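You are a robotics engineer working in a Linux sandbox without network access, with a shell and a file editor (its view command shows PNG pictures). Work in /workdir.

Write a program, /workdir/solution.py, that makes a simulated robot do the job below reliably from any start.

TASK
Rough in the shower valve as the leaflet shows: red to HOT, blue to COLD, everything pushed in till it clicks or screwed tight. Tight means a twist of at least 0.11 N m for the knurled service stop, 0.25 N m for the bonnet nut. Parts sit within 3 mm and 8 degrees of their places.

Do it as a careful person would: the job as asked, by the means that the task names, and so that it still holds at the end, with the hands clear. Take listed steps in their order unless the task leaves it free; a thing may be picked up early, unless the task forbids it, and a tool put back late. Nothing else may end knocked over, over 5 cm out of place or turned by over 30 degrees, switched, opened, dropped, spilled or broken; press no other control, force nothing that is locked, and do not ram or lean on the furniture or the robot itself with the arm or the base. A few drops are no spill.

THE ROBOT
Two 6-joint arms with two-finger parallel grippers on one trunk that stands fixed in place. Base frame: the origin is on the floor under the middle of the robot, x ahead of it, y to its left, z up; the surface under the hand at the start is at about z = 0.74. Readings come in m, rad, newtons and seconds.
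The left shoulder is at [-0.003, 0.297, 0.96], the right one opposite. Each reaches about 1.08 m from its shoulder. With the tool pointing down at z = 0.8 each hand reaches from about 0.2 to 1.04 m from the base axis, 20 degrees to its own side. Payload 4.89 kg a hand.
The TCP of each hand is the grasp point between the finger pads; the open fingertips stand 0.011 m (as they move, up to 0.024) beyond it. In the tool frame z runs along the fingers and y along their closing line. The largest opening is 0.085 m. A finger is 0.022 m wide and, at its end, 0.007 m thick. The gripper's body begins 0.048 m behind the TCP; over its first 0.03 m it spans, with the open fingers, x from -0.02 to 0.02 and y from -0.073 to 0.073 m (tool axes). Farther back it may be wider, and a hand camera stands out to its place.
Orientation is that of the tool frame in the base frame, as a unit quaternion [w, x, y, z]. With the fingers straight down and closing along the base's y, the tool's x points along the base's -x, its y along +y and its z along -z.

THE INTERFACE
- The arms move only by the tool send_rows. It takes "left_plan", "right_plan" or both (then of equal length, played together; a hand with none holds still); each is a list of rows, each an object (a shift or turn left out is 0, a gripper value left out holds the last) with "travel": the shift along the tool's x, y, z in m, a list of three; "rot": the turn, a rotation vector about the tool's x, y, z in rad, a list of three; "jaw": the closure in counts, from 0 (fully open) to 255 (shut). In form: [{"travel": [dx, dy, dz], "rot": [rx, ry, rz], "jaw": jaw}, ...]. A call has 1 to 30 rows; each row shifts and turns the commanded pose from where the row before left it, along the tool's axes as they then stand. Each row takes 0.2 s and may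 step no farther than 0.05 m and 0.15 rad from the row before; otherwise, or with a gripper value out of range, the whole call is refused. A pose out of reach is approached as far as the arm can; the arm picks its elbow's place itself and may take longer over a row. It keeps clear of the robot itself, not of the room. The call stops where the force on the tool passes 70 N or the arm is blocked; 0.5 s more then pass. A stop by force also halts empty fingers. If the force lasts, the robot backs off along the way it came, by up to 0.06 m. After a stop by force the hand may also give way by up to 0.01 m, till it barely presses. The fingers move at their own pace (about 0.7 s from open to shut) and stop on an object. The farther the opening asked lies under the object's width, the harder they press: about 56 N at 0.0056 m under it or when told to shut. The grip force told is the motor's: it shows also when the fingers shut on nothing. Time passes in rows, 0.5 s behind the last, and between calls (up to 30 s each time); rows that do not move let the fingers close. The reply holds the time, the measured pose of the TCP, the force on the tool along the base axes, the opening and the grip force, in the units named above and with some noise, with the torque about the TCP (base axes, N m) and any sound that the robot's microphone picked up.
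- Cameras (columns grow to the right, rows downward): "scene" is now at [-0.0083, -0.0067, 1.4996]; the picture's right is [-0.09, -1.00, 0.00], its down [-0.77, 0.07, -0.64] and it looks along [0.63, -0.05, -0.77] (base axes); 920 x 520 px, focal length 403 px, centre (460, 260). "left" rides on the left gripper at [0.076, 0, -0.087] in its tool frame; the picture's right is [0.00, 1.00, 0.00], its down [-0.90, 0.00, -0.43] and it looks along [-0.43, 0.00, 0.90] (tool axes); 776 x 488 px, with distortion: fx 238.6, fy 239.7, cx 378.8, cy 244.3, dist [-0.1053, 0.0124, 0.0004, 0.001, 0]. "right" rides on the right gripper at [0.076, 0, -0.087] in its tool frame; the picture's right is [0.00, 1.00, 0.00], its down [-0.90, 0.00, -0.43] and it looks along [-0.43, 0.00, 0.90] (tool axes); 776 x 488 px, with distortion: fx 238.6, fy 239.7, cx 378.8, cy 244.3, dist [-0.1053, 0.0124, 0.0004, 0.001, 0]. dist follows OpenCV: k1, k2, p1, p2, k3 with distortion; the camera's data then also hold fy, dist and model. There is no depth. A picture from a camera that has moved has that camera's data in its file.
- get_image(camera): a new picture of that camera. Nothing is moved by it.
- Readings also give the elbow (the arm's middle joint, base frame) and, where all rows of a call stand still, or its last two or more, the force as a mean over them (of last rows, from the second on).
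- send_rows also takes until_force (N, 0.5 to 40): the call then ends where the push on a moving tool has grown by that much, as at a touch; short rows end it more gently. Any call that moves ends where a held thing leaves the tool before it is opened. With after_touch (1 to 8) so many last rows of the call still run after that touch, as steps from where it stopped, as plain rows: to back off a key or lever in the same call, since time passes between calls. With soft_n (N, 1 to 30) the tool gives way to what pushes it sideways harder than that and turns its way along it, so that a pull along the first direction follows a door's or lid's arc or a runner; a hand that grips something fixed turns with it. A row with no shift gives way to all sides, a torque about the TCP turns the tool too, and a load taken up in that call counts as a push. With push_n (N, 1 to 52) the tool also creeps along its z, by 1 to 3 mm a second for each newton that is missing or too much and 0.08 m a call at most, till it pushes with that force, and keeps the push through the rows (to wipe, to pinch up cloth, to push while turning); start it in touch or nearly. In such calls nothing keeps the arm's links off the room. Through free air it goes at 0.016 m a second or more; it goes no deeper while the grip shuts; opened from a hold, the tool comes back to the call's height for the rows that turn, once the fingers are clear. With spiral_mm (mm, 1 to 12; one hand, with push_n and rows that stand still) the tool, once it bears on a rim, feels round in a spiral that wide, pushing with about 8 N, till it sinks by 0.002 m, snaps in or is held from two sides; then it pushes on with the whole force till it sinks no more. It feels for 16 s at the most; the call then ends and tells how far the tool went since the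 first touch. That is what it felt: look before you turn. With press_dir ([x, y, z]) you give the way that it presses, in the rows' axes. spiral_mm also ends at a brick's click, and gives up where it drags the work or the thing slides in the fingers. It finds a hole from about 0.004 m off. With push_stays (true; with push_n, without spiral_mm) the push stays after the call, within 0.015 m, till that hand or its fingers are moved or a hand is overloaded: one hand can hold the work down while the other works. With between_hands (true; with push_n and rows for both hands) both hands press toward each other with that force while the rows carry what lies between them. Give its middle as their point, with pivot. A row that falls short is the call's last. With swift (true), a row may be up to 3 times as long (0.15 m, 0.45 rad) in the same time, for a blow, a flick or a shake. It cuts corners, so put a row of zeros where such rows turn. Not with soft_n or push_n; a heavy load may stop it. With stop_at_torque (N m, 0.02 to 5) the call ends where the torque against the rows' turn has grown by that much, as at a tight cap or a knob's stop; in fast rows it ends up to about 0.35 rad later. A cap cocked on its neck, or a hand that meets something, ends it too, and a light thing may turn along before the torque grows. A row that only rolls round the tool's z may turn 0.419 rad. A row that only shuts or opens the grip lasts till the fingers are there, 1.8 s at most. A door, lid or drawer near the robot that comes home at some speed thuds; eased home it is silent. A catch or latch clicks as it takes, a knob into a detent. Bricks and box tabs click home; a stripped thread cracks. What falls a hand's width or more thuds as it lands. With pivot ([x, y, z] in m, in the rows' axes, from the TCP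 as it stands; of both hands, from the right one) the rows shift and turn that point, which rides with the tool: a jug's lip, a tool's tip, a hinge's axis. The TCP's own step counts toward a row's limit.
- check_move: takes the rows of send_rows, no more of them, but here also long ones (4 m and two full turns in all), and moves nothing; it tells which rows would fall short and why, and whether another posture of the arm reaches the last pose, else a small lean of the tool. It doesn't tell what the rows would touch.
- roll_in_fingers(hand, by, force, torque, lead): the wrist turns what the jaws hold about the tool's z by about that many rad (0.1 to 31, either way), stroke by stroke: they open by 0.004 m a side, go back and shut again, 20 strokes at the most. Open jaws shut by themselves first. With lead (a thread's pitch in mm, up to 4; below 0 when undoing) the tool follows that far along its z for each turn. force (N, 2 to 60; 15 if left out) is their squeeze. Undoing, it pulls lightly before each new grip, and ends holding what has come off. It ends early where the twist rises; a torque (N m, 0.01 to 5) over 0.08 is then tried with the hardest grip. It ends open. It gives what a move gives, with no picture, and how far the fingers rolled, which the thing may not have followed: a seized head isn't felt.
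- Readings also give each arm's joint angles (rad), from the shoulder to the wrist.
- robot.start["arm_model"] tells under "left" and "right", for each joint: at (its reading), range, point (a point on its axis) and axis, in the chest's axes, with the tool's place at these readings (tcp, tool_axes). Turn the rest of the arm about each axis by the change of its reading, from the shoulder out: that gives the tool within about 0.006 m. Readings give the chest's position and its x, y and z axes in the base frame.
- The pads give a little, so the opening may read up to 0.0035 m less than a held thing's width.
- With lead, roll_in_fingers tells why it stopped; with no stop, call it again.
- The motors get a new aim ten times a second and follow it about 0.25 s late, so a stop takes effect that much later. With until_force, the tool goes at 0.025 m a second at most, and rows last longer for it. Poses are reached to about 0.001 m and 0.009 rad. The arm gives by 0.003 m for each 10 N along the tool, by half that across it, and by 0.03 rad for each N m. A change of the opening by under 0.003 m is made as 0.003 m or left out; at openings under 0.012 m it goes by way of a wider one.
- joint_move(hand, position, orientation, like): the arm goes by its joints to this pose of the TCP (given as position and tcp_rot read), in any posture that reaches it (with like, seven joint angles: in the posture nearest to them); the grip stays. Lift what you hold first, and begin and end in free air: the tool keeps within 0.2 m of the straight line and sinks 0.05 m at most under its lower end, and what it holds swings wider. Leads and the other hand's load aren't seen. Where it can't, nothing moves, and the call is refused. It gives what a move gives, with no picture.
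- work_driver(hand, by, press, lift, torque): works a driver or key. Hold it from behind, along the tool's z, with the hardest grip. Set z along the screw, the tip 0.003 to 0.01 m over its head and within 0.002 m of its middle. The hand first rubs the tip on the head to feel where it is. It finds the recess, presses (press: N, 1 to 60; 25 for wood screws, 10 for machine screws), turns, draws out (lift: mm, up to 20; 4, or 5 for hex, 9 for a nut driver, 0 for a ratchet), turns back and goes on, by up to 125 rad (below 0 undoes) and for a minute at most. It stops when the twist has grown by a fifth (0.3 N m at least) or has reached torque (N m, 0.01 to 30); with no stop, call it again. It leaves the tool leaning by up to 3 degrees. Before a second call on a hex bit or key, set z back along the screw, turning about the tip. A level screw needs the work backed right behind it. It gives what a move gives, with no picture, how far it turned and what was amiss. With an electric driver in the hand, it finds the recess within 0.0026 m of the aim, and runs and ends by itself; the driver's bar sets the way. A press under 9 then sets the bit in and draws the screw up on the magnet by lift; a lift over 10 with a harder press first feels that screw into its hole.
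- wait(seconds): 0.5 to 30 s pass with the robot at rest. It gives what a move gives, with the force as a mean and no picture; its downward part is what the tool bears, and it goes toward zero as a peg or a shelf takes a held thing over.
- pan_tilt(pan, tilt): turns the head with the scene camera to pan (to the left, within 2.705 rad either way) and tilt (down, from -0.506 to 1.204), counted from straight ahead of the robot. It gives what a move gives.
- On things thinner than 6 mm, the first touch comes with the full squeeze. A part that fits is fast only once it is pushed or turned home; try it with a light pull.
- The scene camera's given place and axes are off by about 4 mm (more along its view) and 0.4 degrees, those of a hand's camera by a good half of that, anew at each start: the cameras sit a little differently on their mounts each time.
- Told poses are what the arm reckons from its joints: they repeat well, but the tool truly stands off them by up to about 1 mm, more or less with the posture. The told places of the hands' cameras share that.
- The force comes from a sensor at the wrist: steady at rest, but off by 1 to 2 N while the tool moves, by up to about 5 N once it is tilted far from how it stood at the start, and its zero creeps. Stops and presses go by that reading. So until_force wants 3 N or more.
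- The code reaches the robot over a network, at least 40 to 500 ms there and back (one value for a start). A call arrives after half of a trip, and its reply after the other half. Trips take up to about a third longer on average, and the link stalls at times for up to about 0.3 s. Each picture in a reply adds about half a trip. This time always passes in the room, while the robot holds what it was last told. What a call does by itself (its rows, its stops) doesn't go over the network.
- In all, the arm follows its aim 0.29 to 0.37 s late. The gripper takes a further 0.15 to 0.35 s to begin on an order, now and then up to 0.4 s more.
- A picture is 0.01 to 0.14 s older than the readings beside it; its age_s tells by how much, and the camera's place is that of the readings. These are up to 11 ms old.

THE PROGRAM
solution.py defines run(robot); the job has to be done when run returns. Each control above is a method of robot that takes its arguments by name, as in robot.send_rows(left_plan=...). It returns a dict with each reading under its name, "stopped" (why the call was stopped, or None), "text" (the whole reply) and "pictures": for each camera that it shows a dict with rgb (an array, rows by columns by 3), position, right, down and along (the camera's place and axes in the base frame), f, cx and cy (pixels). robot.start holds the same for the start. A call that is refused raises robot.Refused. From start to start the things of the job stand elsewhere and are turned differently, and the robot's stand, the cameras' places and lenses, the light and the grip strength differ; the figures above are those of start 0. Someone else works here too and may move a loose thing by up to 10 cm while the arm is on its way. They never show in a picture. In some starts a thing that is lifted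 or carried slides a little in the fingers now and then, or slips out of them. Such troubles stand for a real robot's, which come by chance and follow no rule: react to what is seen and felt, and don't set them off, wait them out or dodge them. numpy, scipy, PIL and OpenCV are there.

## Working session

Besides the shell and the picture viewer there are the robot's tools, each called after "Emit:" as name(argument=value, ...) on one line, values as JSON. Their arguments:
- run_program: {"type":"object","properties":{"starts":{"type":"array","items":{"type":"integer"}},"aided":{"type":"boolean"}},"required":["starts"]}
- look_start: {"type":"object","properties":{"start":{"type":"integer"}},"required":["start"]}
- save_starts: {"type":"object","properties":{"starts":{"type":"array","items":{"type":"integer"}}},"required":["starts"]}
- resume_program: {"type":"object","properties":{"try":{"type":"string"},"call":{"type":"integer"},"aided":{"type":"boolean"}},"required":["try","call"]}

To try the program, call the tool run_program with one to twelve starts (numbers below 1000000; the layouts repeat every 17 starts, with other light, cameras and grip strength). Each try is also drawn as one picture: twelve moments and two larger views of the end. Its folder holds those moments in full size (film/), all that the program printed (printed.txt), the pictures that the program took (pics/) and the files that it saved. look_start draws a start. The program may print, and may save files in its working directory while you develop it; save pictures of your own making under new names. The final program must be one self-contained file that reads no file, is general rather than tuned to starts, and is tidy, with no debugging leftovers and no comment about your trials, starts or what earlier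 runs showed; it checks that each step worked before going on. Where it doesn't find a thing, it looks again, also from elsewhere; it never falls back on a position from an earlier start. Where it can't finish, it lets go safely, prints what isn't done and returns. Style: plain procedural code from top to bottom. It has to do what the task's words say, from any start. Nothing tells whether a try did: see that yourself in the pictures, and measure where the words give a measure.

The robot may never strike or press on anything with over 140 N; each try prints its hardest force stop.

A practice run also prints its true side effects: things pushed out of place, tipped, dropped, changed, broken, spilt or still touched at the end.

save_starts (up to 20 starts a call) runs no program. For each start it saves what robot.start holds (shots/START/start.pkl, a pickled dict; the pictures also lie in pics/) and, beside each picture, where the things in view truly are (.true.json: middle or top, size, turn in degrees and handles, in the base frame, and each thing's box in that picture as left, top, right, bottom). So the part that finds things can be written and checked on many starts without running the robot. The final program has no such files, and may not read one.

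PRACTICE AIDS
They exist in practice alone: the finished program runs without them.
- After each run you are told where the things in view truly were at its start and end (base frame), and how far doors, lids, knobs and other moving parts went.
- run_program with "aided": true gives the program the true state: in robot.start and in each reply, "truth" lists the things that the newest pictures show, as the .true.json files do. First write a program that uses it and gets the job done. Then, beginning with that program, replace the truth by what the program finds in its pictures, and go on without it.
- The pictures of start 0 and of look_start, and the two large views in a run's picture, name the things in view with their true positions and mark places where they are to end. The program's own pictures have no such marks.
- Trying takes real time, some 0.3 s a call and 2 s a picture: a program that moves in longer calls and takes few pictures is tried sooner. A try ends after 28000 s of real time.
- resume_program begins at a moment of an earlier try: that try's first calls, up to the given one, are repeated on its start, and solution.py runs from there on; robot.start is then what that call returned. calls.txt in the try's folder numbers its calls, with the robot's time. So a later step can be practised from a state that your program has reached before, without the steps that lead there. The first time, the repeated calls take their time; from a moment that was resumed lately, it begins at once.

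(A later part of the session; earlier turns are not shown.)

View /workdir/w/a.png

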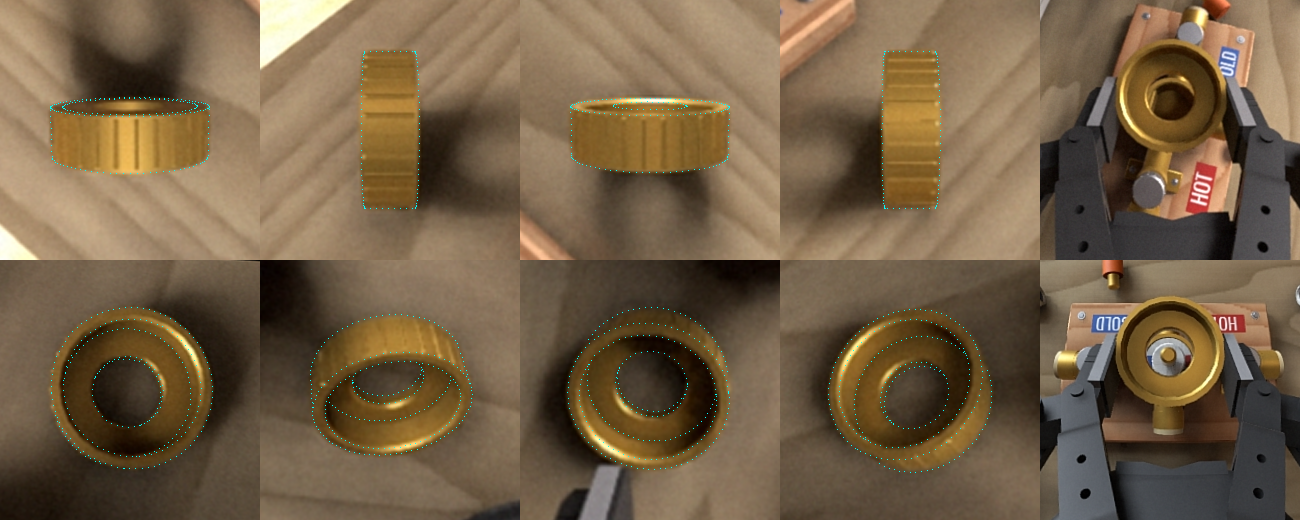

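```bash
cd /workdir && ls && wc -l src/*.py
```

```text
mk.sh
pics
runs
shots
solution.py
src
start0
w
  306 src/1_base.py
  124 src/2_arm.py
  235 src/3_plan.py
  523 src/4_see.py
  206 src/5_grasp.py
  527 src/6_work.py
 1921 total
```

```bash
cd /workdir && cat src/6_work.py
```

```text
# ---------------------------------------------------------------- looking round

def begin(robot):
    now.update(robot=robot, readings=robot.start, snaps=0, setbacks=[], held=dict.fromkeys(HANDS), things={}, valve={},
               mount=dict.fromkeys(("scene", *HANDS), np.eye(4)), parts=[new_part(*step) for step in STEPS])
    now["valve skin"], now["valve coat"] = valve_skin()
    now["aim"] = {hand: tool(hand) for hand in HANDS}
    now["parked arm"] = {}
    learn_arm(robot.start)
    for hand in HANDS:
        corners = np.vstack([arm_at(hand, joints_for(hand, parking(hand)))[1], parking(hand)[:3, 3]])
        now["parked arm"][hand] = np.vstack([np.linspace(a, b, 5) for a, b in zip(corners, corners[1:])])
        up = shifted(tool(hand), Z * max(0, parking(hand)[2, 3] - tool(hand)[2, 3]))
        move(hand, [up] + swing(hand, up, parking(hand)))
        set_fingers(hand, 40)


def find_valve():
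    """The head finds the valve roughly; a hand confirms it from above the leaflet's height and finds the leaflet."""
    for pan in (None, 0.0, 0.6, -0.6):
        now["valve"] = {}
        if pan is not None:
            call("pan_tilt", pan=pan, tilt=0.9)
        scene = picture("scene")
        score, V = spot_valve([scene])
        now["valve"] = dict.fromkeys(now["mount"], V)
        for x, hand, way in itertools.product((0, -0.15, 0.15) if score > 0.3 else (), HANDS, (-1, 1)):
            above = pose(placed(V, (x, 0.02, 0.32)), pointing_down(heading_of(way * V[:3, 0])))
            if posture(hand, above) is not None:
                travel(hand, above)
                pic = picture(hand)
                sure, closer = spot_valve([pic], V)
                seen, leaflet = max((spot_leaflet([either], V) for either in (scene, pic)), key=lambda match: match[0])
                if sure > FAINT and seen > 0.3:
                    now["valve"] = dict.fromkeys(now["mount"], closer)
                    if seen > SURE:
                        now["things"]["leaflet"] = leaflet, leaflet_skin(25)
                    if measure_leaflet([scene, pic], leaflet, 0.05, 12) or seen > SURE:
                        return
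        for hand in HANDS:
            park(hand)
    raise RuntimeError("the valve and its leaflet were not found")


def views_round(hand, target, distance):
    pics = []
    for view in varied_views(hand, target, distance, 4):
        if way_to(hand, view):
            travel(hand, view)
            pics.append(picture(hand))
    return pics


def measure_valve(hand):
    """Measures the valve as this arm reckons places, and with it how the hand's camera sits."""
    V = now["valve"][hand]
    for distance in (0.17, 0.21):
        pics = views_round(hand, placed(V, 0.04 * Z), distance)
        if not pics:
            return
        found, mount, share = fit_valve(pics, spot_valve(pics, V)[1])
        if share > 0.6:
            now["valve"][hand], now["mount"][hand] = found, mount
            return
    raise RuntimeError("the %s camera could not measure the valve" % hand)


def working_hand():
    return max(HANDS, key=lambda hand: np.linalg.norm(tool(hand)[:3, 3] - parking(hand)[:3, 3]))


def viewer(target, distance):
    """The hand that sees a place best, and its pose for that; (None, None) if neither can."""
    views = [(view[0] + 0.5 * (hand != working_hand()), hand, view[1])
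             for hand in HANDS for view in [best_view(hand, target, distance)] if view]
    return min(views, key=lambda view: view[0], default=(0, None, None))[1:]


def look_at(target, distance):
    """Takes a picture of a place, if a hand can see it, and notes the parts in it."""
    hand, view = viewer(target, distance)
    if hand is None:
        return None
    travel(hand, view)
    pic = picture(hand)
    note_parts(pic)
    return pic


def examine(part, place):
    """Looks at a place from several sides, and tells whether the part is there in any pose."""
    hand, _ = viewer(place, 0.17)
    pics = hand and views_round(hand, place, 0.17)
    T = measure_anyhow(pics, part, place) if pics else None
    if T is not None:
        part.update(pose=T, score=1, missing=False, last_seen=middle(part, T))
    return T is not None


def in_the_open(place):
    """Whether a place lies on this job's part of the bench, and not behind the leaflet."""
    x, y, _ = placed(inverse(now["valve"]["left"]), place)
    along, before, _ = placed(inverse(now["things"]["leaflet"][0]), place)
    return abs(x) < 0.48 and -0.36 < y < 0.21 and (before > 0 or abs(along) > 0.22)


def search(part):
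    """Looks for a part where it was last, then all over the bench; tells whether it was found."""
    V = now["valve"]["left"]
    part.update(pose=None, score=0, tumbled=True, missing=True)
    last = part.get("last_seen", V[:3, 3])
    if "last_seen" in part and examine(part, last):
        return True
    places = placed(V, [(x, y, 0) for x in np.linspace(-0.4, 0.4, 5) for y in (-0.2, 0.1)])
    places = [last * (1, 1, 0) + BENCH * Z] + sorted(places, key=lambda place: np.linalg.norm(place - last))
    hints, tried = [], [last]
    for place in places:
        pic = look_at(place, 0.26)
        if pic:
            hints += [(score, T) for score, T in sightings(discounted(pic, known_besides(part), part["paints"]), part, True)
                      if in_the_open(middle(part, T))]
        for score, T in sorted(hints, key=lambda hint: -hint[0]):
            worth_it = score > SURE + 0.1 or (place is places[-1] and len(tried) < 8)
            if worth_it and np.linalg.norm((tried - middle(part, T))[:, :2], axis=1).min() > 0.04:
                tried.append(middle(part, T))
                if examine(part, middle(part, T)):
                    return True
    return False


def survey():
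    """Looks over the whole bench for the parts and for what else stands there."""
    places = [(-0.33, -0.15), (-0.33, 0.11), (-0.11, 0.13), (-0.11, -0.13),
              (0.11, -0.13), (0.11, 0.13), (0.33, 0.11), (0.33, -0.15)]
    V = now["valve"]["left"]
    pics = [pic for x, y in places for pic in [look_at(placed(V, (x, y, 0)), 0.27)] if pic]
    score, block = spot_block(pics, V)
    if score > 0.3:
        now["things"]["block"] = block, slab(92, 46, 20, 3)
    measure_leaflet(pics, now["things"]["leaflet"][0], 0.03, 2)
    for part in sorted(now["parts"], key=lambda part: -part["radius"]):
        if part["score"] < SURE:
            search(part)


# ---------------------------------------------------------------- handling a part

def look_closely(part):
    """Measures a loose part from near by, after looking for it if need be; gives pictures that can serve again."""
    for _ in range(3):
        if part["pose"] is None:
            break
        part["last_seen"] = middle(part, part["pose"])
        pic = None if part["tumbled"] else look_at(part["last_seen"], 0.16)
        if pic is None or part["pose"] is None:
            break
        if np.linalg.norm(middle(part, part["pose"]) - part["last_seen"]) < 0.03:
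            part["pose"] = measure_resting([pic], part)
            if part["pose"] is not None:
                return [pic]
    if not search(part):
        part["troubles"] += 2
        raise RuntimeError("the %s is nowhere to be seen" % part["name"])
    return []


def let_go(hand, width):
    now["held"][hand] = None
    set_fingers(hand, width)
    move(hand, [backed(now["aim"][hand], 50)], 0.012)


def still_held(hand, plan):
    if abs(opening(hand) - plan["shut"]) > 2.5:
        raise RuntimeError("it is not in the fingers as it should be")


def last_look(hand, part, pics):
    """The part's pose once more, from just above; it may have been moved meanwhile."""
    pic = picture(hand)
    if part["tumbled"]:
        matching = matching_edges(discounted(pic, known_besides(part), []), part, part["pose"], MM)
        T = part["pose"] if matching > 0.25 else None
    else:
        T = measure_resting([earlier for earlier in pics if earlier["camera"] == hand] + [pic], part)
    if T is None or apart(part, T, part["pose"]) > 4 * MM:
        note_parts(pic)
        raise RuntimeError("it is no longer where it was")
    return T


def pick_up(part, plan, pics):
    hand = plan["hand"]
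    set_fingers(hand, plan["open"])
    travel(hand, backed(plan["tool"], HOVER))
    T = last_look(hand, part, pics)
    W = T @ inverse(plan["grip"])
    move(hand, [backed(W, HOVER - 15)])
    settle(hand, backed(W, HOVER - 15), Z * HOVER * MM)
    if not move(hand, [W], 4 * MM, until_force=7):
        if np.linalg.norm(tool(hand)[:3, 3] - W[:3, 3]) > 2.5 * MM:
            let_go(hand, plan["open"])
            raise setback(backed(W, HOVER), "the fingers met something on their way down")
        move(hand, [shifted(tool(hand), MM * Z)])
    set_fingers(hand, 0)
    if abs(opening(hand) - plan["shut"]) > 2.5:
        let_go(hand, plan["open"])
        raise setback(backed(W, HOVER), "the fingers missed it")
    grip = inverse(tool(hand)) @ T
    now["held"][hand] = part, shifted(plan["grip"], (grip - plan["grip"])[:3, 3] * (1, 0, 1))
    from_home = (inverse(now["valve"][hand] @ part["home"]) @ T)[:3, 3] / MM
    if math.hypot(*from_home[:2]) < 6 and from_home[2] < part["free"]:
        move(hand, [shifted(now["aim"][hand], (part["free"] + 5 - from_home[2]) * MM * T[:3, 2])], 3 * MM)
    move(hand, [shifted(now["aim"][hand], 0.03 * Z)], 0.01)
    still_held(hand, plan)


def set_down(part, plan):
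    hand = plan["hand"]
    W = plan["goal"] @ inverse(now["held"][hand][1])
    travel(hand, shifted(W, 0.03 * Z))
    move(hand, [shifted(W, -2 * MM * Z)], 2 * MM, until_force=4)
    still_held(hand, plan)
    part.update(pose=plan["goal"], score=1, tumbled=round(plan["goal"][2, 2]) != part["ways"][0])
    let_go(hand, plan["open"])


def gap_to(hand, grip, home):
    """How many millimetres a part that sits so in the tool still has to go."""
    return (tool(hand) @ grip - home)[:3, 3] @ home[:3, 2] / MM


def short_of(home, grip, gap):
    """The tool's pose when the part is gap millimetres from home."""
    return shifted(home, gap * MM * home[:3, 2]) @ inverse(grip)


def push(hand, grip, home, idle, newtons, snaps):
    """Pushes toward home bit by bit: till one more snap is heard, the force is reached or the part slides.

    Then it eases off. Gives the greatest force.
    """
    out, most = home[:3, 2], 0
    for _ in range(40):
        load = (force(hand) - idle) @ out
        most = max(most, load)
        give = np.linalg.norm((tool(hand) - now["aim"][hand])[:3, 3])
        if load > newtons or give > 0.025 or gap_to(hand, grip, home) < -3 or (now["snaps"] > snaps and load > 8):
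            break
        if not move(hand, [shifted(now["aim"][hand], -np.clip((newtons - load) / 7, 1.5, 5) * MM * out)], 2 * MM):
            break
    ease = ((force(hand) - idle) @ out - 4) / max(1, (force(hand) - idle) @ out)
    if ease > 0.3:
        move(hand, [shifted(now["aim"][hand], ease * ((tool(hand) - now["aim"][hand])[:3, 3] @ out) * out)], 4 * MM)
    return most


def line_up(part, plan):
    """Brings the held part before its place and checks how it sits in the fingers; gives the plan that then holds."""
    hand = plan["hand"]
    for _ in range(3):
        grip = now["held"][hand][1]
        before = short_of(plan["goal"], grip, part["free"] + 12)
        if not np.allclose(before, now["aim"][hand]):
            travel(hand, before)
        still_held(hand, plan)
        seen, share = measure_held(hand)
        slide = inverse(grip) @ seen
        if np.linalg.norm(slide[:3, 3]) < 2.4 * MM and slide[2, 2] > math.cos(5 * DEG) and (share > 0.38 or part["troubles"]):
            return plan
        now["held"][hand] = part, seen
        plan = share > 0.68 and plan_home(hand, part, [dict(plan, grip=seen, cost=0)])
        if not plan:
            break
    raise RuntimeError("it has slid in the fingers")


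def feel_in(part, plan):
    """Feels the lined-up part in and pushes a push fit as far as the grip allows; tells whether it is past every rim."""
    hand, home, grip = plan["hand"], plan["goal"], now["held"][plan["hand"]][1]
    move(hand, [short_of(home, grip, part["free"] + 5)], 4 * MM)
    settle(hand, short_of(home, grip, part["free"] + 5), grip[:3, 3])
    idle, snaps = force(hand), now["snaps"]
    move(hand, [short_of(home, grip, -1)], 2 * MM, until_force=5)
    still_held(hand, plan)
    if gap_to(hand, grip, home) > part["entered"]:
        call("send_rows", **{hand + "_plan": [{}] * 3}, push_n=12, spiral_mm=5,
             press_dir=(-home[:3, 2] @ tool(hand)[:3, :3]).tolist())
        now["aim"][hand] = tool(hand)
        still_held(hand, plan)
    if gap_to(hand, grip, home) < part["entered"] and not part["twist"]:
        push(hand, grip, home, idle, 46, snaps)
    part["snapped"] = now["snaps"] > snaps and gap_to(hand, grip, home) < 4
    return gap_to(hand, grip, home) < min(part["entered"], 24)


def put_on(part, plan):
    """Puts the held part in its place; a push fit that doesn't click is drawn out and tried once more."""
    hand = plan["hand"]
    for last_try in (False, True):
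        plan = line_up(part, plan)
        if feel_in(part, plan) and (part["snapped"] or part["twist"] or part["kind"] == "cartridge" or last_try):
            part.update(on_valve=True, pose=plan["goal"], score=1)
            let_go(hand, plan["open"])
            return
        move(hand, [short_of(plan["goal"], now["held"][hand][1], part["free"] + 12)], 4 * MM)
    raise RuntimeError("it would not go in")


def reach_for(part, grips_on_it, width, clear):
    """Takes an empty hand to clear millimetres before a part on the valve; gives the hand, its grip and the home."""
    hand = working_hand()
    choices = [dict(cost=0, grip=grip, open=width) for grip in grips_on_it]
    plan = cheapest([transfer(h, surroundings(h, part), [dict(choice, hand=h) for choice in choices], homes(h, part),
                              part["pose"][:3, 2] * clear * MM) for h in HANDS], hand)
    if plan is None:
        raise RuntimeError("no hand can get at it on the valve")
    hand, before = plan["hand"], short_of(plan["goal"], plan["grip"], clear)
    set_fingers(hand, width)
    travel(hand, before)
    settle(hand, before)
    return hand, plan["grip"], plan["goal"]


def press_end(part, newtons):
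    """Presses on the part's far end with the fingertips; gives how many millimetres it then is from home."""
    tip, top = finger_reach(part["straddle"]), part["top"]
    if lies(part["pose"]):
        touches = [pose(np.array([way * 11, 0, tip - 6]) * MM, turn(tilt * DEG * Y) @ axes_along(-way * X, -Z)) @ pose(-top * MM * Z)
                   for way in (1, -1) for tilt in ((0, 20, -20) if part["kind"] == "riser" else (0,))]
    else:
        touches = [pose((tip + top) * MM * Z, axes_along(-Z, level(roll * DEG))) for roll in range(0, 360, 90)]
    clear = min(part["free"], part["entered"] + 6) + 6
    hand, grip, home = reach_for(part, touches, part["straddle"], clear)
    idle = force(hand)
    move(hand, [short_of(home, grip, -3)], 2.5 * MM, until_force=5)
    push(hand, grip, home, idle, newtons, math.inf)
    gap = gap_to(hand, grip, home)
    move(hand, [short_of(home, grip, clear)], 0.01)
    return gap


def screw_down(part):
    """Turns a part that sits on its thread till it is tight; tells whether the twist rose as asked."""
    grip = pose((finger_reach(part["width"]) + part["bare"]) * MM * Z, axes_along(-Z, Y))
    hand, grip, home = reach_for(part, [grip], part["width"] + 13, 30)
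    tight = False
    if move(hand, [short_of(home, grip, 5)], 4 * MM, until_force=7):
        for _ in range(3):
            reply = call("roll_in_fingers", hand=hand, by=24, force=20, torque=part["twist"], lead=1.5)
            now["aim"][hand] = tool(hand)
            tight = "torque asked for" in reply["text"]
            if tight or gap_to(hand, grip, home) < -1.5:
                break
    let_go(hand, part["width"] + 13)
    return tight


def is_there(part):
    """Whether a look from above shows the part on the valve."""
    pic = look_at(middle(part, part["pose"]), 0.2)
    seen = pic and shows_at(pic, part, now["valve"][pic["camera"]] @ part["home"])
    return seen is None or seen > 0.35


def lose(part, place):
    part.update(on_valve=False, tumbled=True, pose=None, score=0, last_seen=place)


def make_fast(part):
    """Screws or presses a part that has been put on, and checks that it is home; if not, it counts as loose again."""
    presses = (5, 5) if part["twist"] else (35, 50) if part["kind"] == "cartridge" else (50, 50)
    for newtons in presses if is_there(part) else ():
        if part["twist"] and not screw_down(part):
            continue
        if part["snapped"] or abs(press_end(part, newtons)) < 2.2:
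            part["done"] = True
            return
    lose(part, middle(part, part["pose"]))
    raise RuntimeError("it is not home")


def look_at_leaflet(x):
    """Measures the leaflet from near this place along its foot."""
    L = now["things"]["leaflet"][0]
    hand, _ = viewer(placed(L, x * X), 0.22)
    pics = hand and views_round(hand, placed(L, x * X), 0.22)
    if not (pics and measure_leaflet(pics, L, 0.03, 2)):
        now["things"]["leaflet"] = L, leaflet_skin(2)


def nudge_leaflet(part):
    """If the leaflet stands in the part's way home, eases its nearer end back, so that it swings about the other."""
    L, cover = now["things"]["leaflet"]
    x, y, z = placed(inverse(L), lane("left", part)).T
    depth = np.where(abs(x) < 0.225, -y - LEAFLET_LEAN * z, -1)
    x, margin = x[depth.argmax()], cover[0, 1]
    if depth.max() < MM - margin:
        return False
    if margin > 3 * MM:
        look_at_leaflet(x)
        return True
    side, angle = np.sign(x), (0.75 * depth.max() + 4 * MM) / (abs(x) + 0.21)
    moved = L @ pose(-0.21 * side * X, turn(-side * angle * Z)) @ pose(0.21 * side * X)
    touch = placed(L, (0.17 * side, 0.015 - 0.028 * LEAFLET_LEAN, 0.028))
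    corner = np.array([-11, 0, finger_reach(0)]) * MM
    hand, way = easiest([[pose(touch, pointing_down(heading_of(-L[:3, 1]), tilt * DEG)) @ pose(-corner)] for tilt in (0, 20)])
    if not hand or np.linalg.norm(moved[:3, 3] - now.setdefault("leaflet place", L[:3, 3])) > 0.046:
        raise RuntimeError("the leaflet is in the way")
    set_fingers(hand, 0)
    travel(hand, way[0])
    gave_way = move(hand, [shifted(way[0], -(0.015 + 0.38 * angle) * L[:3, 1])], 4 * MM, until_force=12)
    move(hand, way, 0.01)
    if not gave_way:
        raise RuntimeError("the leaflet does not give way")
    now["things"]["leaflet"] = moved, leaflet_skin(12)
    set_fingers(hand, 40)
    look_at_leaflet(x)
    return True


def drag_clear(part):
    """Draws a part that can't be gripped toward more room, with the fingertips resting on it."""
    points = placed(part["pose"], part["skin"])
    top = points[points[:, 2] > points[:, 2].max() - MM].mean(0)
    around = surroundings("left", part).data
    around = cKDTree(around[around[:, 2] > points[:, 2].min() + 3 * MM, :2])

    def crowding(shift):
        near = sum(np.exp(-around.query((points + k * shift)[:, :2])[0] / 0.015).mean() for k in (0.25, 0.5, 0.75, 1))
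        to_edge = placed(inverse(now["valve"]["left"]), top + shift)[1] - 0.12
        return near + 100 * max(0, to_edge) + 20 * max(0, math.hypot(*(top + shift)[:2]) - 0.9)

    for shift in sorted((0.035 * level(heading * DEG) for heading in range(0, 360, 20)), key=crowding)[:5]:
        touches = [pose(top, pointing_down(heading * DEG, tilt * DEG)) @ pose(-finger_reach(0) * MM * Z)
                   for heading in range(0, 360, 30) for tilt in (0, 20, 40)]
        hand, way = easiest([[shifted(T, 0.012 * Z), T, shifted(T, shift / 2), shifted(T, shift)] for T in touches], part)
        if hand:
            set_fingers(hand, 0)
            travel(hand, way[0])
            move(hand, [shifted(way[1], -3 * MM * Z)], 2 * MM, until_force=4)
            move(hand, [shifted(now["aim"][hand], shift - MM * Z)], 2 * MM, until_force=12)
            move(hand, [shifted(now["aim"][hand], 0.03 * Z)], 0.01)
            set_fingers(hand, 40)
            now["setbacks"].append(way[0])
            lose(part, middle(part, part["pose"]) + shift / 2)
            return
    raise RuntimeError("there is no room to grip the " + part["name"])


def advance(part):
    """Does the next thing that brings a loose part nearer to its place."""
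    for other in loose_parts():
        if other is not part and other["pose"] is None and not other["missing"]:
            search(other)
    if nudge_leaflet(part):
        return
    pics = look_closely(part)
    moving = hindrance(part, working_hand()) or part
    if moving is not part:
        pics = look_closely(moving)
    plan = (moving is part and plan_direct(part, working_hand())) or plan_aside(moving, working_hand())
    if not plan:
        drag_clear(moving)
    elif plan["home"]:
        pick_up(moving, plan, pics)
        put_on(moving, plan)
    else:
        pick_up(moving, plan, pics)
        set_down(moving, plan)


def empty_hands():
    """Notes a part that has left the fingers as lost; one that is still held is set down."""
    for hand in HANDS:
        if now["held"][hand] is None:
            continue
        part, grip = now["held"][hand]
        width = opening(hand)
        plan = width > 5 and plan_set_down(hand, part, [dict(cost=0, hand=hand, grip=grip, shut=width, open=width + 10)])
        if plan:
            set_down(part, plan)
            continue
        if width > 5:
            move(hand, [shifted(tool(hand), (BENCH - tool(hand)[2, 3]) * Z)], 4 * MM, until_force=4)
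        lose(part, middle(part, tool(hand) @ grip) * (1, 1, 0) + (BENCH + 0.02) * Z)
        let_go(hand, width + 10 * (width > 5))
        set_fingers(hand, 40)


def do_step(part):
    for _ in range(16):
        try:
            empty_hands()
            if part["on_valve"]:
                make_fast(part)
                return
            advance(part)
        except (RuntimeError, now["robot"].Refused) as trouble:
            print("%s: %s" % (part["name"], trouble))
            part["troubles"] += 1
            if part["troubles"] > 7:
                break
    raise RuntimeError("the %s could not be fitted" % part["name"])


def run(robot):
    try:
        begin(robot)
        find_valve()
        for hand in HANDS:
            measure_valve(hand)
        survey()
        for part in now["parts"]:
            do_step(part)
    except (RuntimeError, robot.Refused) as trouble:
        print("Stopped:", trouble)
    try:
        empty_hands()
        for hand in HANDS:
            park(hand)
    except (RuntimeError, robot.Refused) as trouble:
        print("The hands could not be put away:", trouble)
    undone = [part["name"] for part in now["parts"] if not part["done"]]
    print("Not done: " + ", ".join(undone) if undone else "The valve is roughed in.")
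```

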